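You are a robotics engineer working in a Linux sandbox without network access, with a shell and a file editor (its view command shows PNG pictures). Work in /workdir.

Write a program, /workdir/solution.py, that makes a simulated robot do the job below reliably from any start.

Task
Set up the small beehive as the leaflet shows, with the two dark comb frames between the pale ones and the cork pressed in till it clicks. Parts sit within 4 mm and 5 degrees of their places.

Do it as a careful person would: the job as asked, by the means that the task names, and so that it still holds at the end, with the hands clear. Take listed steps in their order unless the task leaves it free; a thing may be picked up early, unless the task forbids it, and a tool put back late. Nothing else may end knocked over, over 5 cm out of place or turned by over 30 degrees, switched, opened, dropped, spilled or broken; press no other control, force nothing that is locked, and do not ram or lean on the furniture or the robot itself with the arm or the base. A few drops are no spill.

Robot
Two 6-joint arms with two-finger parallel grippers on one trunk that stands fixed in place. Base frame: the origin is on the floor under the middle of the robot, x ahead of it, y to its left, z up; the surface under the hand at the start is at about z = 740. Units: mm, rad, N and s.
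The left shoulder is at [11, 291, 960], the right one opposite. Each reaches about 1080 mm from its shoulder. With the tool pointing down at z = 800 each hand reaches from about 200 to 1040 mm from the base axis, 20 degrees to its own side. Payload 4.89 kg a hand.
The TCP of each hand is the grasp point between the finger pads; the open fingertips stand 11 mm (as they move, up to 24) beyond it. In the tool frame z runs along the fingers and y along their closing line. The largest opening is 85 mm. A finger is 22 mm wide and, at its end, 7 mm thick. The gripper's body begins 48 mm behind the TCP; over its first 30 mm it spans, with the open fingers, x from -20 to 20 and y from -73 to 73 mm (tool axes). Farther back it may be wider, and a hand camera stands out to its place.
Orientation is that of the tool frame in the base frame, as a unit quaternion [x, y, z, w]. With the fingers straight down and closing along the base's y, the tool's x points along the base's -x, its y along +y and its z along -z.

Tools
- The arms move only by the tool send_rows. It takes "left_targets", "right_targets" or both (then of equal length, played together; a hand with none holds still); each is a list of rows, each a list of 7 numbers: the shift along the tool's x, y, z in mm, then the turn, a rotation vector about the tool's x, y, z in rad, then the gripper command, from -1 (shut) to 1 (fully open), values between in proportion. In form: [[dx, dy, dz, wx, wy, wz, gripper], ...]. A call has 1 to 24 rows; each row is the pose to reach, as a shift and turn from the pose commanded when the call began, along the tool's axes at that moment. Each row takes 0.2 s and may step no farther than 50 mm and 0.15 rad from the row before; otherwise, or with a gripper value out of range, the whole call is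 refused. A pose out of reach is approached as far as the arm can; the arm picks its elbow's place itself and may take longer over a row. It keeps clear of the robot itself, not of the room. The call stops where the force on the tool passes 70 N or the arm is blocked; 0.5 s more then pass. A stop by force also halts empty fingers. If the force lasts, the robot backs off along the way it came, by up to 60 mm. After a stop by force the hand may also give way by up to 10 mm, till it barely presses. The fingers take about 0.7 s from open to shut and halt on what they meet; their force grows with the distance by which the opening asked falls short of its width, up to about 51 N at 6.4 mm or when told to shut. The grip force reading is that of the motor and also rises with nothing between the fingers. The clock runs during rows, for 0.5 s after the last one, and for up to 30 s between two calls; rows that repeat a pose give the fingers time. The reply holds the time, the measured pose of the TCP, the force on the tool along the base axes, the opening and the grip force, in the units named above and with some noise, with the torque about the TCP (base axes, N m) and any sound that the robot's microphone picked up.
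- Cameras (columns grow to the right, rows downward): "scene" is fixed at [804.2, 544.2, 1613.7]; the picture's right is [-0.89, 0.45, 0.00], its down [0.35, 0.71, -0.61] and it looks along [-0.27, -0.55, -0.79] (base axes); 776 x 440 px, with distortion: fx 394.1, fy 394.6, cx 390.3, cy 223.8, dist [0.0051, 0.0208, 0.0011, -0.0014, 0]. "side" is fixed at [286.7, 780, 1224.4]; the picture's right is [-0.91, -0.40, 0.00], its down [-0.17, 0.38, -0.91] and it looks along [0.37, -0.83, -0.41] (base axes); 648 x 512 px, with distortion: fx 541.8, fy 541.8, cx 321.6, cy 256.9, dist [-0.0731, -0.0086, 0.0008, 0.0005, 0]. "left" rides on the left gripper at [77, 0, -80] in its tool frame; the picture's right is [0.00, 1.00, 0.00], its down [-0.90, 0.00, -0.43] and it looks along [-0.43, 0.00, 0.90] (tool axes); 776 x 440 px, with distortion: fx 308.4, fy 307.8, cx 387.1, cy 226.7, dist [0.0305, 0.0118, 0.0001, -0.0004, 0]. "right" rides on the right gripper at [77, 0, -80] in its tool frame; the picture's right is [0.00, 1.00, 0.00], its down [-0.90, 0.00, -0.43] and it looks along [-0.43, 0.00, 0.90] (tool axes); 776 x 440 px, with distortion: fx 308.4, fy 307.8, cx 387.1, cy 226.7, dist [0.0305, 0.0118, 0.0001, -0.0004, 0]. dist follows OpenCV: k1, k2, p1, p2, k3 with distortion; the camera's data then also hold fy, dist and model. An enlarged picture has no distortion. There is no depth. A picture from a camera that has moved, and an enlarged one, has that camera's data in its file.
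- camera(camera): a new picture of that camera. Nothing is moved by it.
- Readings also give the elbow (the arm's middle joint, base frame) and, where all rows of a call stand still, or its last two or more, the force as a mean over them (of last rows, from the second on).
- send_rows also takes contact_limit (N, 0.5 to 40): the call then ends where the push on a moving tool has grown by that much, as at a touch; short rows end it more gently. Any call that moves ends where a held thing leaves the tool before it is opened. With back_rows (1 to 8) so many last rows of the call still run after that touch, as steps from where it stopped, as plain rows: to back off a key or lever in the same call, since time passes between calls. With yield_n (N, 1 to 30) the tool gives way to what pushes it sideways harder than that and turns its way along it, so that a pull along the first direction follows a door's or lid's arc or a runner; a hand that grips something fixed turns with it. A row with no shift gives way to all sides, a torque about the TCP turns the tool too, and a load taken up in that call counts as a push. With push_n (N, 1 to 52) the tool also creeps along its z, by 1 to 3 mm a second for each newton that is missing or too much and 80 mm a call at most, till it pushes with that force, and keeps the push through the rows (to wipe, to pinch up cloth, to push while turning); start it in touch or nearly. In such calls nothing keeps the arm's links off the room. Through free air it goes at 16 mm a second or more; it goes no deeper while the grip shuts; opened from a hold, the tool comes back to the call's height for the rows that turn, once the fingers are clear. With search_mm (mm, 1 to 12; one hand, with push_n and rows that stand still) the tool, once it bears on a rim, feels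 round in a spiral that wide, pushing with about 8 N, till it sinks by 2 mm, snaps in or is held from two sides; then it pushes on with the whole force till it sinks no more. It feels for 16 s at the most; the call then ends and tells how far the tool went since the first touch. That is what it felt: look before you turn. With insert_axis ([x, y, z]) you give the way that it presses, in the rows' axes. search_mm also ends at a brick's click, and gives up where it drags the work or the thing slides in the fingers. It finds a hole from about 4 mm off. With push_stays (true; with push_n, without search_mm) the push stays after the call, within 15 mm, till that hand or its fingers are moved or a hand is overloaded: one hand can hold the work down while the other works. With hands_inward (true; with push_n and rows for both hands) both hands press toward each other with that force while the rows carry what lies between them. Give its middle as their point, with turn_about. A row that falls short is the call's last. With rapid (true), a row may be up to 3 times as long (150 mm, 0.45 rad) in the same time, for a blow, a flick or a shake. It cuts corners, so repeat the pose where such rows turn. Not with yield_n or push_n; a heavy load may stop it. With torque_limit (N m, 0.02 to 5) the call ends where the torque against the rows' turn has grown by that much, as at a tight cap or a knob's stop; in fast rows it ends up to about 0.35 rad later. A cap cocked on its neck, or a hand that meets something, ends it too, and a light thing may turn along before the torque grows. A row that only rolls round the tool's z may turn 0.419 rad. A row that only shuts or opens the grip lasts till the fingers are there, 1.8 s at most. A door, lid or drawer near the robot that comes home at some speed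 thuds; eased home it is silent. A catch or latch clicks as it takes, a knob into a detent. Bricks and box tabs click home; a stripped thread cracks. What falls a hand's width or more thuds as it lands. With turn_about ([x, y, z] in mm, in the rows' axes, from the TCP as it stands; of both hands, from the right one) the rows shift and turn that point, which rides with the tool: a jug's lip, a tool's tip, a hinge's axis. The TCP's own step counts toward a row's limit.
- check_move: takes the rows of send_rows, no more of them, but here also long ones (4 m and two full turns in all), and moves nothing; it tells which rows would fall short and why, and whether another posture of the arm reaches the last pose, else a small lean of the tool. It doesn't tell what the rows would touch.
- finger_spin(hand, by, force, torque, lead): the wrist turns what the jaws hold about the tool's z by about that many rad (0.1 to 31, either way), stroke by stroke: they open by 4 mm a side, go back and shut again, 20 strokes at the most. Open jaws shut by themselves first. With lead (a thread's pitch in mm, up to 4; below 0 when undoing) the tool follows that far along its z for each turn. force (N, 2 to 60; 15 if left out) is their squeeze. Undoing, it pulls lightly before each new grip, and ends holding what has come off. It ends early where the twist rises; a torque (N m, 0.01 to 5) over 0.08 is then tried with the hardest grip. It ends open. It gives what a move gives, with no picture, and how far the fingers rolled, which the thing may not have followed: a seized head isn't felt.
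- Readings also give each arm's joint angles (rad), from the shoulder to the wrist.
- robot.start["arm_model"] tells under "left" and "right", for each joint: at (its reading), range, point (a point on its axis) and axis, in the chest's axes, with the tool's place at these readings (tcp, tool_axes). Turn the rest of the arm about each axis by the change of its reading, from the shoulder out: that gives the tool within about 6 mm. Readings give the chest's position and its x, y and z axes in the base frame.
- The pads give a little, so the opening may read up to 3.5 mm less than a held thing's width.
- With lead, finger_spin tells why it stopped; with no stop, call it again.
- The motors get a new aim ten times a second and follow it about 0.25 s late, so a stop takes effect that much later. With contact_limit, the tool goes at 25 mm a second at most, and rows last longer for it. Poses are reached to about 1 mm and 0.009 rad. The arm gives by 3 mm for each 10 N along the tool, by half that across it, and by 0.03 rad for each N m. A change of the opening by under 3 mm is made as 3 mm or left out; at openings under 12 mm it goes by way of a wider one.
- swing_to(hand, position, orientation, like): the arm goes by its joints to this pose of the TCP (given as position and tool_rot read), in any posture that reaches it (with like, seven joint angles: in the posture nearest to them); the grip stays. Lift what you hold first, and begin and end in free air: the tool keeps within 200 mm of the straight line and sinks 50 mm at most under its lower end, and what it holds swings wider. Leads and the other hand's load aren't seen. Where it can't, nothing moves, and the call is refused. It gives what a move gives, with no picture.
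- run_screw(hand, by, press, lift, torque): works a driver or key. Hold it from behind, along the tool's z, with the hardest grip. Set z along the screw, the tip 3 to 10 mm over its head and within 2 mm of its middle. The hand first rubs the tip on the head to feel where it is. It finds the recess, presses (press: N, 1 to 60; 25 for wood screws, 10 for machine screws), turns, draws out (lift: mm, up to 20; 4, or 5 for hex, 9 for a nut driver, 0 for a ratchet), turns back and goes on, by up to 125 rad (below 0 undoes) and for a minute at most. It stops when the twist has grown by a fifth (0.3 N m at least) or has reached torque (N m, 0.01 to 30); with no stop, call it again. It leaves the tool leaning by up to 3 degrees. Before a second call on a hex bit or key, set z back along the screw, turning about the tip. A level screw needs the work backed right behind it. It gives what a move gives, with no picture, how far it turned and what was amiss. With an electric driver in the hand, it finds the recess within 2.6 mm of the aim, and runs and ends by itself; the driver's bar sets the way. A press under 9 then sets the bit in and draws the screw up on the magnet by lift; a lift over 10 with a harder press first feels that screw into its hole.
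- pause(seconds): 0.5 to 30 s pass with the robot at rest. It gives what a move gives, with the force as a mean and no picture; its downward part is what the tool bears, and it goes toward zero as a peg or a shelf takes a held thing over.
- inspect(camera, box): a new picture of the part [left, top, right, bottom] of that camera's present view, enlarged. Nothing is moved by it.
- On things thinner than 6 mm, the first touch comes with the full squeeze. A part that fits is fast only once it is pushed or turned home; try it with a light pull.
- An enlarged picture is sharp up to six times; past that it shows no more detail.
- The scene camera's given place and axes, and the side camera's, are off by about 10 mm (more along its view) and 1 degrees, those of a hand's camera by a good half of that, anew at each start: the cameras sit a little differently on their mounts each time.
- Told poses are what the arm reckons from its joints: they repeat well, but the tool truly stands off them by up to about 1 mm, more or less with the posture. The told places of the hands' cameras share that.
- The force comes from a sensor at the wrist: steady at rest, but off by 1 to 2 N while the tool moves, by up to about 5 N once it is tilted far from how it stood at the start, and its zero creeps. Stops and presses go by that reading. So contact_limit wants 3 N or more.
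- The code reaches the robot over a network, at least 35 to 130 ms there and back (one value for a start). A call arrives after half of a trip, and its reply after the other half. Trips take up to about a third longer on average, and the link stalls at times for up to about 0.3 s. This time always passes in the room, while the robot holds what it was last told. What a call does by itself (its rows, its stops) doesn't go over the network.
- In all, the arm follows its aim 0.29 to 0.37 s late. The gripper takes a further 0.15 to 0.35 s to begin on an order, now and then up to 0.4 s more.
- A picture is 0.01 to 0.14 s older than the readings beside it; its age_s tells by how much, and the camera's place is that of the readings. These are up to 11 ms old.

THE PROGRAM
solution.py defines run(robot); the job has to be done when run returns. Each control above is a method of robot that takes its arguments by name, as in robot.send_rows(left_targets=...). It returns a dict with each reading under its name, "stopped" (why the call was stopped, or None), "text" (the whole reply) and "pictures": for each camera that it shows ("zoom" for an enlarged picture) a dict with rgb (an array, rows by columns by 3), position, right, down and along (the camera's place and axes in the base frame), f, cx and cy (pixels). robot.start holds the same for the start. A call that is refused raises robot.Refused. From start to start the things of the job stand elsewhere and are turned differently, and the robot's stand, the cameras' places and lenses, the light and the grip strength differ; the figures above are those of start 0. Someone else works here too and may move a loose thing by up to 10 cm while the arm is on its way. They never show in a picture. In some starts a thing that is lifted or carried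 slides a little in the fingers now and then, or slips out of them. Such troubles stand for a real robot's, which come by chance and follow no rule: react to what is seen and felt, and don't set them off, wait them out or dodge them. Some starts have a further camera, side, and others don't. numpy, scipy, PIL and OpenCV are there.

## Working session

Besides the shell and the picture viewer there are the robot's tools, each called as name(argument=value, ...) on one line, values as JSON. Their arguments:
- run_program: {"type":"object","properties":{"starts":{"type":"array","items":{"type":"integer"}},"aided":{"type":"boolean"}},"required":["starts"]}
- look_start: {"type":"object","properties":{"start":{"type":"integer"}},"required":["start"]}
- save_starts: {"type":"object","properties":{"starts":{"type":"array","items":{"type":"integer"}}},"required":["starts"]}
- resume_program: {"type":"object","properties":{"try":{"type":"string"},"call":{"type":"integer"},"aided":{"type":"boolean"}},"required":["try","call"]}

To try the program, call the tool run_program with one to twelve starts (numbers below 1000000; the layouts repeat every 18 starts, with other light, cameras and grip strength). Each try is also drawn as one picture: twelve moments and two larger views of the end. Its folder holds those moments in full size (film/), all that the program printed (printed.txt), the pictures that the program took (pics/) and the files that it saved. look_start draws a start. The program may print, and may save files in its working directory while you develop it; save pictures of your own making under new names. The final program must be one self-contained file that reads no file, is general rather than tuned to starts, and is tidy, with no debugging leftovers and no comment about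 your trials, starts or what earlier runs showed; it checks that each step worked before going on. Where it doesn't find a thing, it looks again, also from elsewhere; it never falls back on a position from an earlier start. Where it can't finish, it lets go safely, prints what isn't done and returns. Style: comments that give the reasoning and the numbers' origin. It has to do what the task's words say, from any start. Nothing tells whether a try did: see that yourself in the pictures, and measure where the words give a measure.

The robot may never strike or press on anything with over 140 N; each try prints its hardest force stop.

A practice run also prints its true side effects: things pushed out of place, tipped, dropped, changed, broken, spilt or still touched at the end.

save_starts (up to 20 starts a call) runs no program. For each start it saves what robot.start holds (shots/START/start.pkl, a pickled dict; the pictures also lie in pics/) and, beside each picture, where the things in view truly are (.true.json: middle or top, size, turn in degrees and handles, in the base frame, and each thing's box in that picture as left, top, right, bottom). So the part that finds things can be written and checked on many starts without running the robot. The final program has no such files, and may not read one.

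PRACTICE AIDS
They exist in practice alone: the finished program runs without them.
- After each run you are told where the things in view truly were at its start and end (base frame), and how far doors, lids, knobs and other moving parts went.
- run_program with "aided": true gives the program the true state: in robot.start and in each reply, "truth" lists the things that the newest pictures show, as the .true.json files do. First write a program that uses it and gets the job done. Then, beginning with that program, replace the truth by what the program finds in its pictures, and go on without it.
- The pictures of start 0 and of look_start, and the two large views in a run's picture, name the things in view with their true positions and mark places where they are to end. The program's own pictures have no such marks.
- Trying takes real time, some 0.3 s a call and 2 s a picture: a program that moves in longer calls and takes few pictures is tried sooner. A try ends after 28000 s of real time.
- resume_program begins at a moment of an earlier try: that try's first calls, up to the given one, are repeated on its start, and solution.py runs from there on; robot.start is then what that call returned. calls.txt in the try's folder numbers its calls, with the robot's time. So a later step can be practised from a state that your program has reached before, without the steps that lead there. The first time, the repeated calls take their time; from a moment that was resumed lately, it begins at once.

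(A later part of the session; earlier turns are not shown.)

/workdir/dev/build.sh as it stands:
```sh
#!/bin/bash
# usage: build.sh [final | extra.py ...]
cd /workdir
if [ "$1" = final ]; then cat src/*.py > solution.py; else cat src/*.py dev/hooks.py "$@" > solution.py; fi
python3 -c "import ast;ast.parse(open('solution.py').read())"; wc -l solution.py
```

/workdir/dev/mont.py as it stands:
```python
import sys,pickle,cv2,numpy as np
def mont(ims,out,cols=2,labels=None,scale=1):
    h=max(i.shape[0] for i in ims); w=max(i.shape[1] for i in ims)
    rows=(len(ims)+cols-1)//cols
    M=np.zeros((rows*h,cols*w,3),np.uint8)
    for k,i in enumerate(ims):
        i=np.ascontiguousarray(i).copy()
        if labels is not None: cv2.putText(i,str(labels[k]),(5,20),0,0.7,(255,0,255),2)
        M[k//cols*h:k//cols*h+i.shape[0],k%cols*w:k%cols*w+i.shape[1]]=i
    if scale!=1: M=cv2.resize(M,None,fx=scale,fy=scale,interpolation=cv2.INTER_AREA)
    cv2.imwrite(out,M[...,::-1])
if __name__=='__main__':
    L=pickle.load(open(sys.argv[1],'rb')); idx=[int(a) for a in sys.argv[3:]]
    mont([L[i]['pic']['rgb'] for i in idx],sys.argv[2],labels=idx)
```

```bash
cd /workdir && cat src/40_motion*
```

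```text
# ---------------------------------------------------------------------------
# The arms.
# ---------------------------------------------------------------------------

DOWN = turn(y=np.pi)
MIRROR = np.diag([1.0, -1.0, 1.0, 1.0])
# From robot.start['arm_model'], for the left arm; the right one is its mirror image.
SHOULDER = np.array([60.0, 420.0, 0.0])
UPPER_ARM, FOREARM, WRIST_ASIDE, WRIST_LINK, WRIST_TO_TCP = 425.0, 392.0, 134.0, 100.0, 242.0
ROLL_RANGE, ELBOW_RANGE, WRIST_RADIUS = 3.054, 2.862, 62.0
FULLY_OPEN = 85.0


class Setback(Exception):
    """A step went otherwise than planned; it is begun again from a fresh look."""


def upright(x, y, z, yaw):
    """The pose of a tool that points down; at yaw 0 its camera looks away from the robot."""
    return shift(x, y, z) @ turn(z=yaw) @ DOWN


def lean_and_yaw(pose):
    """A tool's orientation as a yaw about the vertical, followed by a lean (rotation vector)."""
    axis = np.cross(-UP, pose[:3, 2])
    lean = axis / (norm(axis) + 1e-12) * np.arctan2(norm(axis), -pose[2, 2])
    return lean, heading(turn(*-lean) @ pose @ DOWN)


def nearest_angle(angle, to):
    return to + (angle - to + np.pi) % (2 * np.pi) - np.pi


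class Posture:
    """The elbow-up posture that reaches a pose.

    `spare` is the least angle left to a joint's end or a singularity (below 0: out of reach),
    `yaw` the tool's yaw as the wrist has to wind to it, `wrist` the centres of its housings.
    """

    def __init__(self, arm, pose):
        flip = MIRROR if arm.sign < 0 else np.eye(4)
        tool = flip @ inv(arm.chest) @ pose @ flip
        x, z = tool[:3, 0], tool[:3, 2]
        centre = tool[:3, 3] - WRIST_TO_TCP * z - SHOULDER
        pan = np.arctan2(centre[1], centre[0]) + np.arcsin(min(1, WRIST_ASIDE / norm(centre[:2])))
        normal = np.array([-np.sin(pan), np.cos(pan), 0])
        link = np.cross(z, normal)
        off_singular = np.arcsin(min(1, norm(link)))
        link /= norm(link)
        joints = np.array([centre, centre - WRIST_LINK * link,
                           centre - WRIST_LINK * link + WRIST_ASIDE * normal])
        bend = (norm(joints[2]) ** 2 - UPPER_ARM ** 2 - FOREARM ** 2) / (2 * UPPER_ARM * FOREARM)
        elbow = np.arccos(bend) if abs(bend) < 1 else 1 - abs(bend)
        self.roll = np.arctan2(np.cross(link, x) @ z, -link @ x)
        self.spare = min(elbow - 0.1, ELBOW_RANGE - 0.3 - elbow, off_singular - 0.2,
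                         ROLL_RANGE - abs(self.roll))
        self.yaw = nearest_angle(lean_and_yaw(pose)[1], arm.sign * (self.roll + pan))
        self.wrist = place(arm.chest @ flip, joints + SHOULDER)


class Line:
    """A straight move of the TCP. A wound one turns the way round that the wrist can follow."""

    def __init__(self, arm, start, end, wound=False):
        (lean0, yaw0), (lean1, yaw1) = lean_and_yaw(start), lean_and_yaw(end)
        if wound:
            yaw0, yaw1 = Posture(arm, start).yaw, Posture(arm, end).yaw
        else:
            yaw1 = nearest_angle(yaw1, yaw0)
        self.start = np.r_[start[:3, 3], lean0, yaw0]
        self.change = np.r_[end[:3, 3], lean1, yaw1] - self.start
        # A row may go 50 mm and 0.15 rad.
        angle = norm(self.change[3:6]) + abs(self.change[6])
        self.rows = max(norm(self.change[:3]) / 46, angle / 0.135)

    def at(self, share):
        v = self.start + share * self.change
        return shift(*v[:3]) @ turn(*v[3:6]) @ turn(z=v[6]) @ DOWN


class Arm:
    """One arm with its gripper and camera, and its latest readings."""

    def __init__(self, robot, side):
        self.robot, self.side, self.sign = robot, side, 1 if side == 'left' else -1
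        self.chest = shift(*robot.start['chest position'])
        self.chest[:3, :3] = np.array(robot.start['chest axes']).T
        self.read(robot.start)
        self.aim, self.opening = self.pose, FULLY_OPEN
        self.partner, self.mount = None, np.eye(4)
        self.table, self.view, self.camera, self.heard = None, None, None, ''
        self.held, self.grasp, self.held_width, self.used = None, None, None, None

    def read(self, reply):
        self.pose = shift(*reply[self.side + '_position'])
        self.pose[:3, :3] = Rotation.from_quat(reply[self.side + '_tool_rot']).as_matrix()
        self.width = reply[self.side + '_gripper_width']
        self.force = np.array(reply[self.side + '_ft_force'])
        self.torque = np.array(reply[self.side + '_ft_torque'])

    def send(self, poses, **options):
        """One call. Its rows count from the commanded pose, which isn't told. The joints
        move in steps of 0.1 degrees, so a measured pose lies up to 0.7 mm off the commanded
        one, and `aim` follows the measurements only by a third each time."""
        back, grip = inv(self.aim), 2 * self.opening / FULLY_OPEN - 1
        rows = [[float(v) for v in (*(back @ p)[:3, 3], *rotvec(back @ p), grip)] for p in poses]
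        reply = self.robot.send_rows(**{self.side + '_targets': rows}, **options)
        self.read(reply)
        self.heard += str(reply.get('heard', ''))
        off = inv(poses[-1]) @ self.pose
        if reply['stopped'] or 'push_n' in options or norm(off[:3, 3]) > 3:
            self.aim = self.pose
        else:
            self.aim = poses[-1] @ motion(np.r_[off[:3, 3], rotvec(off)] / 3)
        if self.held:
            self.held.pose = self.pose @ self.grasp
            if self.width < self.held_width - 5:
                lost, self.held = self.held, None
                raise Setback(f'the {lost.name} slipped out of the fingers')
        return reply

    def move(self, end, wound=False):
        """A straight move through free air, eased in and out so that a held part isn't jerked."""
        line = Line(self, self.aim, end, wound)
        calls = int(line.rows // 20) + 1
        for call in range(calls):
            steps = np.r_[0.4, np.ones(max(0, int(np.ceil(line.rows / calls - 1.1)))), 0.5, 0.2, 0]
            reply = self.send([line.at((call + s) / calls) for s in steps.cumsum() / steps.sum()])
            if reply['stopped']:
                raise Setback(f'the {self.side} arm was stopped: {reply["stopped"]}')
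        if gap(self.pose, end)[0] > 8:
            raise Setback(f'the {self.side} arm fell short')

    def feel(self, end, careful=np.inf, limit=5):
        """Move on until something is touched; tells whether that happened.

        A stop takes effect 0.3 s late, so the first and last `careful` mm go in rows of 1.5 mm,
        which keeps the overshoot to about 7 N.
        """
        line = Line(self, self.aim, end)
        length, marks = max(norm(line.change[:3]), 0.1), [0]
        while marks[-1] < length:
            free = marks[-1] >= careful and length - marks[-1] > careful + 4
            marks.append(min(length, marks[-1] + (5 if free else 1.5)))
        for first in range(1, len(marks), 24):
            poses = [line.at(mark / length) for mark in marks[first:first + 24]]
            if self.send(poses, contact_limit=limit)['stopped']:
                return True
        return False

    def grip(self, opening):
        """Set the fingers and wait for them; they take up to 0.75 s to begin."""
        self.opening = float(np.clip(opening, 0, FULLY_OPEN))
        self.send([self.aim] * 4)

    def take(self, thing, width):
        self.grip(0)
        # The pads give by up to 3.5 mm.
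        if not -4.5 < self.width - width < 1.5:
            raise Setback(f'the grip on the {thing.name} is {self.width:.0f} mm wide')
        self.held, self.grasp, self.held_width = thing, inv(self.pose) @ thing.pose, self.width

    def release(self):
        """Open by 2 mm a side; there is no room for more between the frames."""
        self.held = None
        self.grip(self.width + 4)

    def back_off(self, distance):
        self.move(self.pose @ shift(z=-distance))

    def look(self):
        """A fresh picture; `inspect` gives it without distortion."""
        rows, columns = self.robot.start['pictures'][self.side]['rgb'].shape[:2]
        reply = self.robot.inspect(camera=self.side, box=[0, 0, columns, rows])
        picture = reply['pictures']['zoom']
        if self.table is None:
            self.table = table_colour(picture['rgb'])
        # What lies within 1 mm of a pad is lost in its shadow.
        hands = [(hand_model(max(0, round(a.width) - 2)), a.pose) for a in (self, self.partner)]
        self.view = View(picture, self.mount, self.table, hands)
        self.camera = inv(self.pose) @ self.view.told
        return self.view

    def foresee(self, pose, opening):
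        """The camera's field of view as it would be at a pose; the picture in it is stale."""
        view = copy(self.view)
        view.pose, view.near = pose @ self.camera @ self.mount, [(hand_model(round(opening)), pose)]
        return view
```

```bash
cd /workdir && cat src/50_scene* src/55_parts*
```

```text
# ---------------------------------------------------------------------------
# The scene: where things are, and how an arm gets about among them.
# ---------------------------------------------------------------------------

class Thing:
    """Something on the table. `rests` are the poses about the origin that it may be found in."""

    def __init__(self, name, model, rests=()):
        self.name, self.model, self.rests = name, model, rests
        self.surface = surface_points(model.solids)
        self.pose, self.astray = None, False

    @property
    def middle(self):
        return place(self.pose, self.model.middle)


def about_middle(model, pose, change):
    """`pose`, changed along the base's axes about the thing's middle."""
    middle = place(pose, model.middle)
    return shift(*middle) @ change @ shift(*-middle) @ pose


def levelled(pose):
    """The pose of a thing that stands on the table, without the small tilt of a fit."""
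    return shift(*pose[:2, 3], TABLE_Z) @ turn(z=heading(pose))


def over(spot, yaw):
    """The tool's pose that has a spot in the middle of its picture, clear of the fingers."""
    return spot @ upright(0, 0, 190, yaw) @ shift(x=50)


# Places to look from, as (x, y, yaw in degrees) for the left hand; the right one mirrors them.
# From 410 mm up, a strip of 400 x 1000 mm is in view before the fingers, so the first two
# span an arm's half of the table.
LOOKOUTS = ((600, 470, -90), (600, 150, -90), (470, 300, 0), (700, 350, 0), (620, 250, 90),
            (720, 100, 130))
# Here an arm waits for the other, which may have to reach across to all the things on its side.
PARKING = (450, 660, -60)
LOOKOUT_Z = 1150.0
# A right fit finds over 80 % of the outline in sight, a wrong one seldom 70 %.
GOOD_FIT = 0.75


class Scene:
    def __init__(self, robot):
        self.arms = left, right = Arm(robot, 'left'), Arm(robot, 'right')
        left.partner, right.partner = right, left
        self.box = Thing('hive box', BOX, spins())
        self.leaflet = Thing('leaflet', LEAFLET, [shift(z=TABLE_Z) @ turn(z=a * DEG)
                                                  for a in range(-130, -49, 8)])
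        self.stand = Thing('stand', STAND, spins(through=180))
        self.rack = Thing('rack', RACK)
        self.things = [self.box, self.leaflet, self.stand, self.rack]

    def others(self, thing):
        return [(t.model, t.pose) for t in self.things if t.pose is not None and t is not thing]

    # Finding things

    def search(self, thing, view, guesses=None, freedom=STANDING):
        """The best sound fit of the thing in a picture, away from all that is known already."""
        others, table = self.others(thing), table_top(view)

        def allowed(points):
            free = table.distance(points) < 10
            if thing is self.leaflet:
                return free & (points[:, 0] > self.box.pose[0, 3])
            for model, pose in others:
                local = place(inv(pose), points)
                if model is not RACK and model is not LEAFLET:
                    free &= ((local < model.low - 5) | (local > model.high + 5))[:, :2].any(1)
            return free

        if guesses is None:
            guesses = [pose for _, pose in colour_search(view, thing.model, thing.rests, allowed)]
        if thing.model in (BOX, GATE):
            # Their outlines look much alike from either end.
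            guesses += [about_middle(thing.model, g, turn(z=np.pi)) for g in guesses]
        fits = [Fit([view], thing.model, guess, freedom, others=others) for guess in guesses]
        # The leaflet's foot is a mere strip, which slides along itself unless both ends show.
        cover = 0.7 if thing is self.leaflet else 0.45
        fits = [fit for fit in fits if fit.quality > GOOD_FIT and fit.cover > cover
                and allowed(place(fit.pose, thing.model.middle)[None])[0]]
        return max(fits, key=lambda fit: fit.quality * fit.cover, default=None)

    def finds(self, thing, views, guesses=None):
        """The thing's fits in several pictures, best first."""
        fits = filter(None, (self.search(thing, view, guesses) for view in views))
        return sorted(fits, key=lambda fit: -fit.quality * fit.cover)

    def locate(self, thing, views):
        """Take the best find in one of the pictures that the others bear out."""
        for find in self.finds(thing, views):
            # From farther than 620 mm, edges are too often lost in the blur.
            middle = place(find.pose, thing.model.middle)
            near = [v for v in views if v is find.edges[0].view or norm(v.eye - middle) < 620]
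            fit = Fit(near, thing.model, find.pose, STANDING, None, self.others(thing), 6)
            if fit.quality > GOOD_FIT - 0.15:
                thing.pose = fit.pose
                return True
        return False

    def refit(self, thing, view, freedom=STANDING, about=None, reaches=(6, 10, 24)):
        """Update a known pose from a picture; tells whether the thing was seen.

        Half its outline, right where it was, is enough to confirm it: an edge is easily lost
        against a like colour. A far reach can land on a neighbour's edge, so it is tried only
        in doubt, and has to do clearly better.
        """
        def fit(sigma, reach):
            found = Fit([view], thing.model, thing.pose, sigma, about, self.others(thing), reach)
            return found.quality * (found.support >= 20), found.pose

        quality, pose = fit(np.minimum(freedom, NEARBY), 4)
        for reach in reaches:
            if quality < 0.92:
                farther = fit(freedom, reach)
                if farther[0] > quality + (0.04 if farther[0] > GOOD_FIT else 0.2):
                    quality, pose = farther
        if quality > 0.5:
            thing.pose = pose
        return quality > 0.5

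    def lookout(self, arm, spot):
        x, y, yaw = spot
        return upright(x, arm.sign * y, LOOKOUT_Z, arm.sign * yaw * DEG)

    def look_around(self, arms):
        """Pictures from one lookout after the other, for as long as the caller wants more."""
        for spot in LOOKOUTS:
            for arm in arms:
                self.go(arm, self.lookout(arm, spot))
                yield arm.look()

    def hover(self, spot, yaws):
        """Bring one empty hand after the other over a spot (a level pose), the handiest first."""
        options = [(arm, over(spot, yaw)) for arm, yaw in product(self.arms, yaws) if not arm.held]
        rated = [(self.rate(arm, [pose], FULLY_OPEN), arm, pose) for arm, pose in options]
        for score, arm, pose in sorted(rated, key=lambda option: -option[0]):
            if score > -np.inf:
                arm.opening = FULLY_OPEN
                self.go(arm, pose)
                yield arm

    def calibrate(self, arm, far_view):
        """Find how the arm's camera truly sits, from pictures of the box.

        The wrist rolls through half a turn between three close pictures, so a wrong mount would
        show the box in three places. Two of them face the long walls, which tells the entrance
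        side. The far picture adds the camera's turn about the tool's axis.
        """
        box = levelled(self.box.pose)
        poses = [over(box @ shift(z=RIM_Z), a * np.pi / 2) for a in range(4)]
        middle = min((0, 2), key=lambda a: abs(Posture(arm, poses[a]).roll))
        views = []
        for pose in sorted([poses[middle - 1], poses[middle], poses[middle + 1]],
                           key=lambda pose: Posture(arm, pose).roll):
            # Half a turn may end just past the wrist's stop.
            excess = max(0, abs(Posture(arm, pose).roll) - ROLL_RANGE + 0.25)
            self.go(arm, pose @ turn(z=arm.sign * np.sign(Posture(arm, pose).roll) * excess))
            views.append(arm.look())

        def white_found(fits):
            return sum(e.colours.tolist().count('white') for fit in fits for e in fit.edges)

        fits = max(([Fit([view], BOX, box @ turn(z=twist), FREE, reach=24) for view in views]
                    for twist in (0, np.pi)), key=white_found)
        if min(fit.quality for fit in fits) < 0.6:
            raise Setback('the box was not where it had been seen')
        box = levelled(fits[1].pose)
        far = Fit([far_view], BOX, box, FREE, reach=16)
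        edges = [fit.edges[0] for fit in fits + [far] if fit.quality > 0.6]

        def misfit(x):
            return np.concatenate([e.misfit(box @ motion(x[6:]), e.view.told @ motion(x[:6]))
                                   for e in edges])

        # The mount is told to about 6 mm, 10 mm along its view, and 0.6 degrees.
        x, sigma = np.zeros(12), np.r_[6, 6, 10, [0.012] * 3, 50, 50, 0.3, 0.002, 0.002, 0.5]
        for scale in (8, 2, 0.6):
            x = solve(misfit, x, sigma, scale)
        if np.percentile(abs(misfit(x)), 80) > 0.8:
            raise Setback('the pictures of the box disagree')
        arm.mount, self.box.pose = motion(x[:6]), box @ motion(x[6:])
        return views

    # Getting about

    def clearance(self, arm, pose, opening, ignore=()):
        """The least distance from the wrist, the hand and what it holds to the things and to
        the other hand, up to 40 mm. Either arm may be in `ignore`, like a thing."""
        points = place(pose, hand_points(round(opening)))
        if arm.held and arm.held not in ignore:
            points = np.vstack([points, place(pose @ arm.grasp, arm.held.surface)])
        obstacles = [(t.model, t.pose) for t in self.things
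                     if t.pose is not None and t is not arm.held and t not in ignore]
        if arm.partner not in ignore:
            obstacles.append((whole_hand(round(arm.partner.width)), arm.partner.pose))
        wrist, least = Posture(arm, pose).wrist, 40.0
        for model, at in obstacles:
            back = inv(at)
            local = place(back, points)
            local = local[((local > model.low - least) & (local < model.high + least)).all(1)]
            least = min(least, model.distance(local).min(initial=least),
                        model.distance(place(back, wrist)).min() - WRIST_RADIUS)
        return least

    def rate(self, arm, poses, opening=None, ignore=()):
        """How well an arm suits these poses: 0.35 rad to its limits are plenty, and so are 15 mm
        round the hand, if its `opening` is given; beyond that, less winding and reaching is better."""
        postures = [Posture(arm, pose) for pose in poses]
        spare, clear = min(p.spare for p in postures), 15
        if spare < 0.08:
            return -np.inf
        for pose in poses if opening is not None else ():
            clear = min(clear, self.clearance(arm, pose, opening, [arm.partner, *ignore]))
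            if clear < 1:
                return -np.inf
        effort = sum(abs(p.roll) + p.wrist[0, 1] * -arm.sign / 200 for p in postures) / len(poses)
        return min(spare / 0.35, 1) + clear / 15 - 0.1 * effort

    def route_clearance(self, arm, stops, enough):
        """The least clearance along a route; it ends early at one that isn't `enough`."""
        least = 40.0
        for start, end in zip([arm.pose] + stops, stops):
            line = Line(arm, start, end, wound=True)
            for share in np.linspace(0, 1, int(line.rows * 1.5) + 2)[1:]:
                pose = line.at(share)
                if Posture(arm, pose).spare < 0:
                    return -np.inf
                least = min(least, self.clearance(arm, pose, arm.opening))
                if least <= enough:
                    return least
        return least

    def go(self, arm, end, alone=True):
        """Move to a pose by the most direct route that keeps 30 mm from all things, or as much
        as its ends do. The other arm is parked first, unless the two work together."""
        if alone:
            self.park(arm.partner)
        wanted = min(32, *(self.clearance(arm, p, arm.opening) for p in (arm.pose, end))) - 2
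        routes = [[end]]
        for inward, z in product((0, 80, 200), (900, 950, 1000, 1050, 1110, 1180)):
            over = [shift(-inward * (p[0, 3] > 600), 0, max(0, z - p[2, 3])) @ p
                    for p in (arm.pose, end)]
            routes.append(over + [end])
        best, clearest = None, min(2, wanted)
        for route in routes:
            clear = self.route_clearance(arm, route, clearest)
            if clear > clearest:
                best, clearest = route, clear
            if clear >= wanted:
                best = route
                break
        if best is None:
            raise Setback(f'no clear way for the {arm.side} arm')
        for stop in best:
            if gap(arm.pose, stop)[0] > 2 or gap(arm.pose, stop)[1] > DEG:
                arm.move(stop, wound=True)

    def park(self, arm):
        if gap(arm.pose, self.lookout(arm, PARKING))[0] > 10:
            self.go(arm, self.lookout(arm, PARKING), alone=False)


# ---------------------------------------------------------------------------
# The parts: how each is gripped, and where it goes.
# ---------------------------------------------------------------------------

class Grip:
    """A way to hold a part where it is `width` wide.

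    The fingertips end at `tip` (part frame). The tool points down the part's z, turned by `yaw`,
    then swung by `swing` about the part's x, and canted by `cant` about its own x. The fingers
    come with `room` mm on each side. `drawback` counts against the grip when one is chosen.
    """

    def __init__(self, tip, width, yaw, swing=0.0, cant=0.0, room=9.0, drawback=0.0):
        self.pose = (shift(*tip) @ turn(x=swing) @ upright(0, 0, 0, yaw) @ turn(x=cant)
                     @ shift(z=-fingertips(width)))
        self.width, self.opening, self.drawback = width, width + 2 * room, drawback


class Part(Thing):
    """A thing to be built in.

    It is put in with one of `grips`, at one of its `seats` (box frame), which are alike but for
    a turn. `first_grips` serve to pick it up and pass it to the other hand where it doesn't lie
    the right way for those. It is lined up at each of `checks`, heights above the seat that lie
    a few mm over an edge on which it could catch, and is carried to `entry` (box axes) from the
    first of them. The fingertips go no lower than `finger_floor` (box frame).
    """

    def __init__(self, name, model, rests, grips, seat, checks, turns=2, first_grips=(),
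                 entry=(0, 0, 30), finger_floor=0.0):
        super().__init__(name, model, rests)
        self.grips, self.first_grips, self.checks = grips, first_grips, checks
        self.entry, self.finger_floor = shift(*entry) @ shift(z=checks[0]), finger_floor
        self.seats = [seat @ turn(z=2 * np.pi * k / turns) for k in range(turns)]
        self.seat, self.home, self.done = None, None, False


ALONG_X, ALONG_Y = (-np.pi / 2, np.pi / 2), (0, np.pi)  # the yaws that close along these axes


def frame_part(name, model, notch_x):
    # The grip is 18 mm deep, as a part may slide in it; deeper, the fingers get too thick for
    # the 14 mm between two frames. Only 7 mm lie between the first notch's frame and the liner:
    # that frame is let go when the fingertips are 1 mm over the liner, and sinks the last bit.
    seat_z = NOTCH_Z - 80
    return Part(name, model, spins(shift(z=RACK_HANG_Z), 180, 10),
                [Grip((0, 0, 74), 22, yaw) for yaw in ALONG_X],
                shift(notch_x, 0, seat_z), (RIM_Z - seat_z + 8, RIM_Z - NOTCH_Z + 3),
                finger_floor=LEDGE_Z + 1 if notch_x == NOTCH_X[0] else 0)


def gate_part():
    # It lies on its knob, 74.5 degrees from upright, so only its back can be got at, and that
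    # has to go against the box: one hand picks it up by the edges, the other takes the knob.
    lying = 74.5 * DEG
    by_edges = [Grip((0, -4 - depth, z), 40, yaw, lean * DEG - lying, cant * DEG, room,
                     (7 - depth + 9 - room + abs(z - 40) / 4 + abs(lean) / 5 + abs(cant) * 2) / 40)
                for depth, z, yaw, lean, cant, room in product(
                    (7, 4), (30, 38, 46), ALONG_X, (0, -15, 15, -26, 26), (0, -3, 3, -8, 8), (9, 3))]
    # The hand leans away from the wall. Its camera sees the guides only from the knob's side.
    by_knob = [Grip((0, -17, 69), 22, yaw, 12 * DEG, drawback=drawback)
               for yaw, drawback in zip(ALONG_X, (1, 0))]
    return Part('gate', GATE, spins(shift(y=42, z=3.5) @ turn(x=lying)), by_knob,
                shift(GUIDES_X, WALL_Y - 0.3, FLOOR_Z), (GUIDES_TOP_Z - FLOOR_Z + 4,), 1, by_edges,
                entry=(0, -20, 15))


def parts():
    """The parts in the leaflet's order."""
    return [
        frame_part('first pale frame', PALE_FRAME, NOTCH_X[0]),
        frame_part('second pale frame', PALE_FRAME, NOTCH_X[3]),
        frame_part('first dark frame', DARK_FRAME, NOTCH_X[1]),
        frame_part('second dark frame', DARK_FRAME, NOTCH_X[2]),
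        Part('feeder', FEEDER, spins(through=180), [Grip((0, 0, 76), 12, yaw) for yaw in ALONG_Y],
             shift(BAY_X, 0, FLOOR_Z), (RIM_Z - FLOOR_Z + 10, LEDGE_Z - FLOOR_Z + 3)),
        gate_part(),
        # Gripped along its length, the board lets the camera look past its edge at the rim.
        Part('crown board', BOARD, spins(through=180),
             [Grip((0, 0, 9.5), 44, yaw) for yaw in ALONG_X],
             shift(z=LEDGE_Z), (RIM_Z - LEDGE_Z + 4,)),
        Part('cork', CORK, spins(through=1), [Grip((0, 0, 8), 34, k * np.pi / 4) for k in range(8)],
             shift(z=LEDGE_Z + 12), (16,), turns=8, finger_floor=LEDGE_Z + 24 + 1),
        Part('roof', ROOF, spins(through=180), [Grip((0, 0, 70), 18, yaw) for yaw in ALONG_Y],
             shift(z=108), (RIM_Z - 108 + 6,)),
    ]
```

```bash
cd /workdir && cat src/60_task*; cat dev/hooks.py; cat dev/lib.py
```

```text
# ---------------------------------------------------------------------------
# The job.
# ---------------------------------------------------------------------------

# How freely a held part may sit, along the tool's axes: the pads fix its y and two of its
# turns, but it may slide along them and swing about the closing line.
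IN_HAND = np.array([8, 0.7, 8, 0.006, 0.15, 0.01])
# A part is first looked at from this far back, where the fingers don't hide it.
STAND_OFF = 110.0
# The hands meet here: in the middle, in easy reach of both, and well above all things.
MEETING = (520.0, 0.0, 1010.0)
# Where a part catches, it is tried again so far aside (box axes); the play is 1 mm.
NUDGES = ((0, 0), (0, 0), (0, 1), (0, -1), (1, 0), (-1, 0))
# Where a part hides the box, it is first held so far aside and up (box axes) for a look.
GLANCES = [(0, 0, 0)] + [(far * np.cos(a), far * np.sin(a), 20) for far in (50, 110, 190)
                         for a in np.arange(8) * np.pi / 4]
ATTEMPTS = 8


def best_of(options, trouble):
    """The option, given as (score, ...), with the highest score."""
    score, *best = max(options, key=lambda option: option[0], default=[-np.inf])
    if score == -np.inf:
        raise Setback(trouble)
    return best


def meetings(giver, first, second):
    """Poses of a part at which the two hands on it form a V, each on its own side."""
    a, b = -first.pose[:3, 2], -second.pose[:3, 2]
    up, across = (a + b) / norm(a + b), giver.sign * (a - b) / norm(a - b)
    attitude = np.eye(4)
    attitude[:3, :3] = np.cross(across, up), across, up
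    return [shift(*MEETING) @ turn(z=yaw * DEG) @ turn(x=tilt * DEG) @ attitude
            @ shift(*-second.pose[:3, 3]) for yaw, tilt in product((0, -30, 30), (0, -15, 15))]


class Job(Scene):
    def __init__(self, robot):
        super().__init__(robot)
        self.parts = parts()
        self.things += self.parts
        self.pale, self.dark, self.frames = self.parts[:2], self.parts[2:4], self.parts[:4]
        self.feeder, self.gate, self.board, self.cork, self.roof = self.parts[4:]

    # Taking stock

    def survey(self):
        views = []
        for arm in self.arms:
            own = []
            for view in self.look_around([arm]):
                own.append(view)
                # Before the calibration the table may seem 8 mm and half a degree off.
                fit = self.search(self.box, view, freedom=np.array([50, 50, 8, 0.01, 0.01, 0.5]))
                if fit and len(own) > 1:
                    self.box.pose = fit.pose
                    own += self.calibrate(arm, view)
                    break
            else:
                raise Setback(f'the {arm.side} hand does not find the box')
            for view in own:
                view.pose = view.told @ arm.mount
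            views += own
        for batch in chain([views], ([view] for view in self.look_around(self.arms))):
            if not self.take_stock(batch):
                break

    def take_stock(self, views):
        """Find what is still missing in these pictures; returns what stays missing."""
        # The large and plain things come first, as they may hide or mimic the others.
        for thing in (self.roof, self.feeder, self.leaflet, self.rack, self.board, self.gate,
                      self.stand, self.cork):
            if thing.pose is None:
                self.find_rack(views) if thing is self.rack else self.locate(thing, views)
        return [thing for thing in self.things if thing.pose is None]

    def find_rack(self, views):
        """The frames are hard to tell from the rack's wood but from straight above. A dark one
        shows where to look."""
        for find in self.finds(self.dark[0], views)[:3]:
            spot = levelled(find.pose) @ shift(z=RACK_HANG_Z + DARK_FRAME.high[2])
            for arm in islice(self.hover(spot, ALONG_X), 2):
                if self.read_rack(arm.look(), find.pose):
                    return

    def read_rack(self, view, dark_guess):
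        """Find the four slots in a row, about a dark frame, that hold two frames of each kind."""
        dark = max((Fit([view], DARK_FRAME, dark_guess, STANDING, reach=r) for r in (6, 10, 24)),
                   key=lambda fit: fit.quality)
        slots = {k: dark.pose @ shift(RACK_PITCH * k) for k in range(-3, 4)}
        quality = {(k, model): Fit([view], model, slots[k], NEARBY / 2, reach=4).quality
                   for k, model in product(slots, (PALE_FRAME, DARK_FRAME))}
        worst, row = max((min(quality[k, frame.model] for k, frame in zip(row, self.frames)), row)
                         for first in range(-3, 1) for row in permutations(range(first, first + 4)))
        if dark.quality < GOOD_FIT or worst < 0.55:
            return False
        for k, frame in zip(row, self.frames):
            frame.pose = slots[k]
        self.rack.pose = levelled(dark.pose @ shift(RACK_PITCH * np.mean(row)))
        return True

    def see_box(self, view, reaches=(6, 10, 24)):
        """Measure the box anew, as far as it is in sight."""
        seen = self.refit(self.box, view, reaches=reaches)
        if not seen and view.shows(BOX, self.box.pose, self.others(self.box))[1].sum() > 30:
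            self.box.astray = True
            raise Setback('the box is not where it was')
        self.follow_box()

    def follow_box(self):
        for part in self.parts:
            if part.done:
                part.pose = self.box.pose @ part.seat

    def box_sight(self, arm, part, pose, grip):
        """How well the camera would see the box past a part that is held at `pose`, from 0 to 1.
        It takes edges both along and across the box to place it; 12 points of each are ample."""
        others = [(t.model, pose if t is part else t.pose) for t in self.things
                  if t is part or (t.pose is not None and t is not self.box)]
        index, outline, _ = arm.foresee(pose @ grip.pose, grip.width).shows(BOX, self.box.pose, others)
        return min(1, abs(BOX.tangents[index[outline], :2]).sum(0).min() / 12)

    # Planning

    def takings(self, part, grips):
        """The ways to pick a part up where it lies, as (score, arm, grip), best first."""
        options = []
        for arm, grip in product(self.arms, grips):
            pick = part.pose @ grip.pose
            # The arm is true to about 1 mm, so the fingertips stay 2 mm over the table.
            if pick[2, 2] < -0.5 and place(pick, hand_points(grip.width))[:, 2].min() > TABLE_Z + 2:
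                poses = [pick @ shift(z=-back) for back in (0, 20, 50, STAND_OFF)]
                poses += [shift(z=up) @ pick for up in (40, 180)]
                score = self.rate(arm, poses, grip.opening, [part]) - grip.drawback
                options.append((score, arm, grip))
        return sorted((o for o in options if o[0] > -np.inf), key=lambda option: -option[0])

    def putting(self, part, arm, grip):
        """The seat that suits this arm and grip best, as (score, seat)."""
        options = []
        for seat in part.seats:
            put, above = self.box.pose @ seat, self.box.pose @ part.entry @ seat
            score = min(self.rate(arm, [put @ grip.pose]),
                        self.rate(arm, [above @ grip.pose], grip.width, [part]))
            options.append((score + self.box_sight(arm, part, above, grip) / 2, seat))
        return max(options, key=lambda option: option[0])

    def passings(self, part, giver, first):
        """The ways to pass a part on, as (score, the other hand's grip, the part's pose)."""
        options, taker = [], giver.partner
        for second in part.grips:
            fingers = place(inv(first.pose) @ second.pose, hand_points(round(second.opening)))
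            clear = whole_hand(round(first.width + 7)).distance(fingers).min()
            score = self.putting(part, taker, second)[0] - second.drawback + min(clear / 15, 1)
            for pose in meetings(giver, first, second) if clear > 5 and score > -np.inf else ():
                taking = [pose @ second.pose @ shift(z=-back) for back in (0, STAND_OFF)]
                options.append((score + self.rate(giver, [pose @ first.pose])
                                + self.rate(taker, taking), second, pose))
        return options

    def plan(self, part):
        """The arm and the grip to pick a part up with, that suit the whole way best."""
        options = [(score + self.putting(part, arm, grip)[0], arm, grip)
                   for score, arm, grip in self.takings(part, part.grips)]
        if not any(score > -np.inf for score, _, _ in options):
            takings = self.takings(part, part.first_grips)
            for hand in self.arms:
                for score, arm, grip in [taking for taking in takings if taking[1] is hand][:16]:
                    options += [(score + way[0], arm, grip) for way in self.passings(part, arm, grip)]
        return best_of(options, f'no arm can take the {part.name} as it lies')

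    # Fetching

    def close_in(self, arm, part, grip, freedom=STANDING):
        """Grip a part, after a look from afar and one from close by."""
        arm.opening = grip.opening
        for back in (STAND_OFF, 35):
            pose = part.pose @ grip.pose @ shift(z=-back)
            self.go(arm, pose, alone=not arm.partner.held) if back == STAND_OFF else arm.move(pose)
            if not self.refit(part, arm.look(), freedom):
                raise Setback(f'the {part.name} is not where it was')
        arm.move(part.pose @ grip.pose @ shift(z=-28))
        if arm.feel(part.pose @ grip.pose, careful=0, limit=6):
            raise Setback(f'the fingers met something beside the {part.name}')
        arm.take(part, grip.width)
        arm.used = grip

    def lift(self, arm, pose):
        """The pose straight above at which the hand and its part have come free of all things."""
        poses = [shift(z=z) @ pose for z in range(50, 200, 15)]
        return next((p for p in poses if self.clearance(arm, p, arm.width) > 25), poses[-1])

    def fetch(self, part):
        arm, grip = self.plan(part)
        self.close_in(arm, part, grip)
        part.home, taken = part.pose, arm.grasp
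        arm.move(self.lift(arm, arm.pose))
        self.see_held(arm, arm.look())
        # A grip that has lost 4 mm of its depth might not last the way.
        middle = shift(*part.model.middle)
        if gap(taken @ middle, arm.grasp @ middle)[0] > 4 and self.lower_home(arm):
            arm.release()
            raise Setback(f'the {part.name} slid in the fingers')
        return arm

    def lower_home(self, arm):
        """Lower the held part to where it was picked up; tells whether it got there."""
        home = arm.held.home @ inv(arm.grasp)
        above = self.lift(arm, home)
        self.go(arm, above)
        arm.feel(shift(z=-4) @ home, careful=12)
        if gap(arm.pose, home)[0] > 5:
            arm.move(above)
        return gap(arm.pose, home)[0] <= 5

    def hand_over(self, giver):
        part, taker = giver.held, giver.partner
        grip, pose = best_of(self.passings(part, giver, giver.used),
                             f'the {part.name} cannot be passed on')
        self.go(giver, pose @ inv(giver.grasp))
        self.see_held(giver, giver.look())
        # The two arms agree to about 1 mm and a degree.
        self.close_in(taker, part, grip, np.array([3, 3, 3, 0.03, 0.03, 0.03]))
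        giver.held = None
        giver.grip(giver.used.width + 12)
        giver.back_off(STAND_OFF)
        self.see_held(taker, taker.look())
        return taker

    def see_held(self, arm, view):
        """Measure how the part sits in the fingers."""
        part, freedom = arm.held, IN_HAND.copy()
        if arm.used not in part.grips:
            freedom[3:] = 0.1  # narrow edges don't settle it
        elif part is self.board:
            freedom[5] = 0.1  # its collar is round
        if not self.refit(part, view, freedom, arm.pose):
            raise Setback(f'the {part.name} does not sit in the fingers as it did')
        arm.grasp = inv(arm.pose) @ part.pose

    # Building in

    def goal(self, arm, height, nudge=(0, 0)):
        """The tool's pose that holds its part this high over the seat."""
        return self.box.pose @ shift(*nudge, height) @ arm.held.seat @ inv(arm.grasp)

    def height(self, part):
        return (inv(self.box.pose @ part.seat) @ part.pose)[2, 3]

    def bring(self, arm):
        """Carry the part to the box, and make sure that this stands where it did."""
        part = arm.held
        part.seat = self.putting(part, arm, arm.used)[1]
        options = []
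        for glance in GLANCES:
            aside = self.box.pose @ shift(*glance) @ part.entry @ part.seat
            pose = aside @ inv(arm.grasp)
            options.append((self.rate(arm, [pose], arm.width) - norm(glance) / 200
                            + 3 * self.box_sight(arm, part, aside, arm.used), pose))
        self.go(arm, *best_of(options, f'the {arm.side} arm does not reach the box'))
        view = arm.look()
        self.see_held(arm, view)
        self.see_box(view)
        self.go(arm, self.box.pose @ part.entry @ part.seat @ inv(arm.grasp))

    def line_up(self, arm, height, nudge):
        """Hold the part over its seat; part and box are measured in the same picture, so
        the errors of the camera's and the arm's place drop out."""
        for _ in range(3):
            arm.move(self.goal(arm, height, nudge))
            view = arm.look()
            self.see_held(arm, view)
            self.see_box(view, ())
            off, askew = gap(arm.held.pose, self.goal(arm, height, nudge) @ arm.grasp)
            if off < 2 and askew < 1 * DEG:
                return

    def lower(self, arm, check, below):
        """Take the part from one height down to the next, or, if that is 0, onto its seat."""
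        part = arm.held
        for nudge in NUDGES:
            self.line_up(arm, check, nudge)
            tips = place(inv(self.box.pose) @ self.goal(arm, 0), (0, 0, fingertips(arm.width)))
            # It is aimed 4 mm under the seat, so that the touch tells when it is there.
            lowest = max(below or -4, part.finger_floor - tips[2])
            touched = arm.feel(self.goal(arm, lowest, nudge), careful=12)
            if not touched or self.height(part) < max(lowest, 0) + 2.5:
                return
        raise Setback(f'the {part.name} catches {self.height(part):.0f} mm above its seat')

    def press_cork(self, arm):
        """Press on the cork with shut fingers, harder step by step, until it clicks."""
        arm.back_off(25)
        arm.grip(0)
        arm.feel(arm.pose @ shift(z=18))
        # Such fits take up to 45 N; 52 N is the most that a call may ask.
        for force in (15, 28, 40, 52, 52):
            self.cork.done = 'snap' in arm.heard or 'click' in arm.heard
            if self.cork.done:
                break
            arm.send([arm.aim] * 6, push_n=force)
        # The arm gives under the push, and has to unbend before it moves on.
< truncated lines 304-310 >
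... for check, below in zip(part.checks, (*part.checks[1:], 0)):
            self.lower(arm, check, below)
        arm.release()
        if part is self.cork:
            self.press_cork(arm)
        arm.back_off(STAND_OFF)
        self.check_seated(arm, part)
        if not part.done:
            raise Setback(f'the {part.name} is not home')

    def check_seated(self, arm, part):
        """Two pictures, 80 mm apart, tell the part's height as well as its place."""
        views = [arm.look()]
        sides = [arm.pose @ shift(y=side) for side in (-80, 80)]
        self.go(arm, max(sides, key=lambda pose: self.rate(arm, [pose], arm.width)))
        views.append(arm.look())
        for view in views:
            self.see_box(view, [6])
        seat, top = self.box.pose @ part.seat, shift(z=part.model.high[2])
        fit = Fit(views, part.model, seat, NEARBY * [2, 2, 2, 1, 1, 1], None, self.others(part), 4)
        off, askew = gap(seat @ top, fit.pose @ top)
        print('   SEATED', part.name, round(fit.quality, 2), (inv(seat @ top) @ fit.pose @ top)[:3, 3], rotvec(inv(seat) @ fit.pose) / DEG)
        # The task allows 4 mm and 5 degrees. The cork looks home before it is: its click counts.
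        part.done |= part is not self.cork and fit.quality > 0.5 and off < 3.5 and askew < 4 * DEG
        if part.done:
            part.pose = seat

    # Setbacks

    def get_clear(self, arm):
        """Draw an empty hand back, and lift the hand and what it holds over all things."""
        if not arm.held:
            arm.grip(arm.width + 4)
            if self.clearance(arm, arm.pose, arm.width) < 30:
                arm.back_off(STAND_OFF)
        points = place(arm.pose, hand_points(round(arm.width)))
        if arm.held:
            points = np.vstack([points, place(arm.held.pose, arm.held.surface)])
        lift = TABLE_Z + RIM_Z + 30 - points[:, 2].min()
        if lift > 0:
            arm.move(shift(z=lift) @ arm.pose)

    def find_again(self, thing, guesses=()):
        """Look for a thing that was moved or has fallen: near its last place, then all over."""
        spot, last = shift(*thing.middle[:2], TABLE_Z + RIM_Z), thing.pose
        thing.pose = None
        near = (arm.look() for arm in islice(self.hover(spot, ALONG_X + ALONG_Y), 3))
        try:
            for view in chain(near, self.look_around(self.arms)):
                fits = [Fit([view], thing.model, guess, FREE, None, self.others(thing))
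                        for guess in guesses]
                fit = max(fits, key=lambda fit: fit.quality * fit.cover, default=None)
                if self.locate(thing, [view]):
                    return
                if fit and fit.quality > GOOD_FIT and fit.cover > 0.45:
                    thing.pose = fit.pose
                    return
            raise Setback(f'the {thing.name} is not to be found')
        finally:
            thing.pose = last if thing.pose is None else thing.pose

    def recover(self, part):
        """Get the hands clear, and find out how things stand now."""
        for arm in sorted(self.arms, key=lambda arm: arm.held is not None):
            self.get_clear(arm)
        if self.box.astray:
            for built_in in self.parts:
                built_in.pose = None if built_in.done else built_in.pose
            self.find_again(self.box)
            self.box.astray = False
            self.follow_box()
        if self.holder() or part.done:
            return
        if part.seat is not None and gap(part.pose, self.box.pose @ part.seat)[0] < 150:
            spot = levelled(self.box.pose @ part.seat) @ shift(z=RIM_Z - 50)
            for arm in islice(self.hover(spot, ALONG_X), 1):
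                self.check_seated(arm, part)
        if not part.done:
            self.find_again(part, [pose for pose in (part.pose, part.home) if pose is not None])

    def holder(self):
        return next((arm for arm in self.arms if arm.held), None)

    def build_in(self, part):
        arm = self.holder() or self.fetch(part)
        if arm.used not in part.grips:
            arm = self.hand_over(arm)
        self.put_in(arm)

    def assemble(self):
        for part in self.parts:
            for attempt in range(ATTEMPTS):
                try:
                    if attempt:
                        self.recover(part)
                    if not part.done:
                        self.build_in(part)
                    break
                except Setback as trouble:
                    print(f'Setback: {trouble}.')
            else:
                raise Setback(f'the {part.name} could not be built in')
        for arm in self.arms:
            self.park(arm)


def run(robot):
    job = Job(robot)
    job.survey()
    job.assemble()

# ===== DEV HOOKS =====
import time as _t, pickle as _p, os as _os, base64 as _b64, zlib as _z
np.set_printoptions(precision=2,suppress=True,linewidth=200)
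class DEV: n=0; truth={}; views=[]; t=0; calls=0; job=None; quiet=False; t0=_t.time()
import builtins as _bi, sys as _sys
_LOG=open('log.txt','w') if _os.path.basename(_os.getcwd())!='workdir' else _sys.stdout
def print(*a,**k):
    _bi.print(*a,**{**k,'file':_LOG}); _LOG.flush()
def _ps(T):
    w=rotvec(T@turn(z=-heading(T)))/DEG
    return f'({T[0,3]:.1f},{T[1,3]:.1f},{T[2,3]:.1f} h{heading(T)/DEG:.1f} t{w[0]:.1f},{w[1]:.1f})'
def _flush():
    for v in DEV.views:
        im=v.rgb.copy()
        for f,m in v.fits[-3:] if len(v.fits)<8 else [a for a in v.fits if a[0].quality>GOOD_FIT and a[0].cover>.45]:
            idx,_=m.visible(place(inv(f.pose),v.eye))
            for u in v.project(place(f.pose,m.points[idx])):
                if abs(u).max()<5000: cv2.circle(im,(int(round(u[0])),int(round(u[1]))),0,(255,0,255),-1)
            for e in f.edges:
                if e.view is v:
                    for u,r in zip(e.pixels,e.misfit(f.pose)): cv2.circle(im,(int(round(u[0])),int(round(u[1]))),1,(0,255,0) if abs(r)<1.2 else (255,0,0),-1)
        if len(v.fits)!=v.drawn: cv2.imwrite(f'v{v.n:03d}.jpg',im[...,::-1],[1,88]); v.drawn=len(v.fits)
    DEV.views=DEV.views[-12:]
_vi=View.__init__
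def _vinit(self,picture,mount,table,near=()):
    _vi(self,picture,mount,table,near); self.rgb=picture['rgb']; self.n=DEV.n; DEV.n+=1; self.fits=[]; self.drawn=-1
    _flush(); DEV.views.append(self)
    J=DEV.job
    _p.dump(dict(pic={k:(cv2.imencode('.png',x)[1] if k=='rgb' else x) for k,x in picture.items()},mount=mount,table=table,
        hands=[(a.side,a.pose,a.width) for a in J.arms],poses={t.name:t.pose for t in J.things},truth=list(DEV.truth.get('now',[])),call=DEV.calls),open(f'v{self.n:03d}.pkl','wb'))
View.__init__=_vinit
_fi=Fit.__init__
def _finit(self,views,model,guess,*a,**k):
    _fi(self,views,model,guess,*a,**k)
    for v in views: v.fits.append((self,model))
    if not DEV.quiet:
        name=[n for n,m in globals().items() if m is model][0]; d=gap(guess,self.pose)
        print(f'     v{views[-1].n} {name} q{self.quality:.2f} n{self.support} c{self.cover:.2f} moved {d[0]:.1f}mm {d[1]/DEG:.1f}deg {_ps(self.pose)}')
Fit.__init__=_finit
def _wrap(cls,name,after=None,quiet=False,show=True):
    if not hasattr(cls,name): return
    f=getattr(cls,name)
    def g(self,*a,**k):
        if show: print(f'[{DEV.calls} t{DEV.t:.0f}] {name}',*[getattr(x,'name',getattr(x,'side',_ps(x) if getattr(x,'shape',0)==(4,4) else f'v{x.n}' if isinstance(x,View) else np.round(x,1) if isinstance(x,(float,int,tuple)) and not(isinstance(x,tuple) and x and not np.isscalar(x[0])) else '')) for x in a])
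        q=DEV.quiet; DEV.quiet=q or quiet
        try: r=f(self,*a,**k)
        finally: DEV.quiet=q
        if after: after(self,r,*a)
        return r
    setattr(cls,name,g)
def _found(self,r,thing,view,*a):
    if r: print(f'     search {thing.name} v{view.n} q{r.quality:.2f} n{r.support} c{r.cover:.2f} {_ps(r.pose)} mid {place(r.pose,thing.model.middle)}')
_wrap(Scene,'search',_found,True,False)
_wrap(Scene,'locate',lambda s,r,t,*a:print('  locate',t.name,r,r and t.middle),show=False)
_wrap(Scene,'calibrate',lambda s,r,arm,*a:print('   mount',arm.mount[:3,3],rotvec(arm.mount)/DEG,'box',_ps(s.box.pose)))
def _held(s,r,arm,*a):
    print('     grasp',arm.grasp[:3,3],'axis tilt',arm.grasp[:2,2]/DEG,'width',arm.width,end='')
    p=arm.held
    if p.seat is not None:
        e=inv(s.box.pose@p.seat)@p.pose; print('  vs seat',e[:3,3],rotvec(e)/DEG,end='')
    print()
_wrap(Job,'see_held',_held,show=False)
for _n in 'fetch close_in put_in bring line_up hand_over press_cork recover find_again check_seated lower find_rack lower_home'.split(): _wrap(Job,_n)
_wrap(Scene,'go')
_wrap(Job,'lower',lambda s,r,arm,*a:print('   lowered',arm.held.name,round(s.height(arm.held),1)),show=False)
_wrap(Job,'read_rack',quiet=True)
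_wrap(Job,'plan',lambda s,r,p:print('   plan',r[0].side,_ps(r[1].pose),r[1].opening,r[1].drawback),show=False)
class _Spy:
    def __init__(s,r): s._r=r; s.start=r.start; s.Refused=r.Refused
    def __getattr__(s,name):
        f=getattr(s._r,name)
        def g(**k):
            DEV.calls+=1
            r=f(**k)
            if 'truth' in r: DEV.truth['now']=r['truth']
            if 'time' in r: DEV.t=r['time']
            side='left' if 'left_targets' in k else 'right'
            snd=[l for l in r['text'].split('\n') if 'sound' in l.lower() or 'hear' in l.lower()]
            if name=='send_rows' and (r['stopped'] or snd or len(k)>1):
                print(f'     #{DEV.calls}',side,{a:b for a,b in k.items() if 'targets' not in a},'rows',len(k[side+'_targets']),'asked',np.array(k[side+'_targets'][-1][:3]),'at',r[side+'_position'],'F',r[side+'_ft_force'],'T',r[side+'_ft_torque'],'w',r[side+'_gripper_width'],'STOP' if r['stopped'] else '',r['stopped'] or '',snd or '')
            return r
        return g
def _state(J):
    return dict(things={t.name:{k:v for k,v in vars(t).items() if k in('pose','seat','done','home')} for t in J.things},
      arms=[dict(opening=a.opening,mount=a.mount,table=a.table,held=a.held and a.held.name,grasp=a.grasp,held_width=a.held_width,used=(a.held.grips+list(a.held.first_grips)).index(a.used) if a.held and a.used else None) for a in J.arms])
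def _save(J):
    _p.dump(_state(J),open(f'state{DEV.calls:03d}.pkl','wb'))
_ji=Job.__init__
def _jinit(self,robot):
    _ji(self,robot); DEV.job=self
Job.__init__=_jinit
def _load(J,S):
    for t in J.things: vars(t).update(S['things'][t.name])
    for a,d in zip(J.arms,S['arms']):
        vars(a).update(d); a.held=next((t for t in J.things if t.name==d['held']),None)
        a.used=(a.held.grips+list(a.held.first_grips))[d['used']] if a.held else None
for _n in ('fetch','put_in','hand_over'):
    if hasattr(Job,_n):
        def _mk(f):
            def g(self,*a,**k): _save(self); return f(self,*a,**k)
            return g
        setattr(Job,_n,_mk(getattr(Job,_n)))
_run=run
def run(robot):
    try: (dev_run if 'dev_run' in globals() else _run)(_Spy(robot))
    except Exception:
        import traceback; traceback.print_exc(file=_LOG); _bi.print('CRASH',repr(_sys.exc_info()[1]))
    _flush(); _LOG.flush(); _bi.print('END calls',DEV.calls,'pics',DEV.n,'sim',DEV.t,'real',round(_t.time()-DEV.t0),'cpu',round(_t.process_time()))
import sys,pickle,json,time,glob
sys.path.insert(0,'/workdir/dev')
for f in sorted(glob.glob('/workdir/src/*.py')): exec(compile(open(f).read(),f,'exec'))
from mont import mont
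np.set_printoptions(precision=2,suppress=True,linewidth=200)
def overlay(v,rgb,items=(),fits=(),near=False):
    im=rgb.copy()
    for m,T in items:
        idx,_=m.visible(place(inv(T),v.eye))
        for u in v.project(place(T,m.points[idx])):
            if abs(u).max()<5000: cv2.circle(im,(int(round(u[0])),int(round(u[1]))),1,(255,0,255),-1)
    if near:
        for m,T in v.near:
            for s in m.solids:
                P=place(T,s.corners)
                if ((P-v.eye)@v.pose[:3,2]).min()>5: cv2.polylines(im,[cv2.convexHull(v.project(P).astype(np.int32))],True,(0,255,255),1)
    for f in fits:
        for e in f.edges:
            if e.view is v:
                for u,r in zip(e.pixels,e.misfit(f.pose)): cv2.circle(im,(int(round(u[0])),int(round(u[1]))),1,(0,255,0) if abs(r)<1.2 else (255,0,0),-1)
    return im
PAL={'blue':(0,0,255),'red':(255,0,0),'green':(0,255,0),'yellow':(255,255,0),'wood':(230,170,110),'brown':(120,50,0),'white':(255,255,255)}
def labels(v):
    im=np.zeros(v.lab.shape,np.uint8)+60
    for c,p in PAL.items(): im[v.mask(c)>0]=p
    return im
def truth(s):
    T={}
    for c in ['scene','side','left','right']:
        for t in json.load(open(f'/workdir/shots/{s}/pics/000_{c}.true.json'))['things']: T[(t['name'],tuple(t['centre']))]=t
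    return list(T.values())
def shot(s,h):
    st=pickle.load(open(f'/workdir/shots/{s}/start.pkl','rb'))
    p=dict(st['pictures'][h]); K=np.array([[p['f'],0,p['cx']],[0,p['fy'],p['cy']],[0,0,1]]); K2=K.copy(); K2[1,1]=p['f']
    p['rgb']=cv2.undistort(p['rgb'],K,np.array(p['dist']),None,K2)
    T=shift(*st[h+'_position']); T[:3,:3]=Rotation.from_quat(st[h+'_tool_rot']).as_matrix()
    return View(p,np.eye(4),table_colour(p['rgb']),[(hand_model(85),T)]),p['rgb']
def rundir(n):
    a,*b=str(n).split(':'); return glob.glob(f'/workdir/runs/{int(a):03d}_start'+(b[0] if b else '*'))[0]
def load(n,i,mount=None):
    d=pickle.load(open(f'{rundir(n)}/v{i:03d}.pkl','rb')); p=d['pic']; p['rgb']=cv2.imdecode(p['rgb'],1)
    side,pose,w=min(d['hands'],key=lambda h:norm(h[1][:3,3]-p['position']))
    v=View(p,d['mount'] if mount is None else mount[side],d['table'],[(hand_model(round(w)),pose)]); v.rgb=p['rgb']; v.d=d; v.side=side; v.tool=pose; v.n=i
    return v
def ps(T):
    w=rotvec(T@turn(z=-heading(T)))/DEG
    return f'({T[0,3]:.1f},{T[1,3]:.1f},{T[2,3]:.1f} h{heading(T)/DEG:.1f} t{w[0]:.1f},{w[1]:.1f})'
class FakeRobot:
    start=pickle.load(open('/workdir/shots/0/start.pkl','rb'))
def zoom(v,model,pose,box,k=4,pts=True):
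    l,t,r,b=box; im=cv2.resize(v.rgb[t:b,l:r],None,fx=k,fy=k,interpolation=cv2.INTER_CUBIC)
    im=(255*(im/255.)**0.7).astype(np.uint8)
    if pts:
        idx,_=model.visible(place(inv(pose),v.eye))
        for u in v.project(place(pose,model.points[idx])):
            if abs(u).max()<5000: cv2.circle(im,(int(round((u[0]-l+.5)*k-.5)),int(round((u[1]-t+.5)*k-.5))),1,(255,0,255),-1)
    return im
def save(im,name='a'): cv2.imwrite(f'/workdir/pics/{name}.png',im[...,::-1])
def job_at(r,call,view=None):
    S=pickle.load(open(f'{rundir(r)}/state{call:03d}.pkl','rb')); J=Job(FakeRobot)
    for t in J.things: vars(t).update(S['things'][t.name])
    for a,d in zip(J.arms,S['arms']):
        vars(a).update(d); a.held=next((t for t in J.things if t.name==d['held']),None)
        a.used=(a.held.grips+list(a.held.first_grips))[d['used']] if a.held else None
        v=load(r,0); a.view=v; a.camera=inv(v.tool)@v.told; a.pose=a.aim=J.lookout(a,PARKING)
        if a.held: a.pose=a.aim=a.held.pose@inv(a.grasp); a.width=a.held_width
    return J
```

```bash
cd /workdir && dev/build.sh && nproc && free -g | head -2
```

```text
1682 solution.py
2
               total        used        free      shared  buff/cache   available
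Mem:               3           0           3           0           0           3
```

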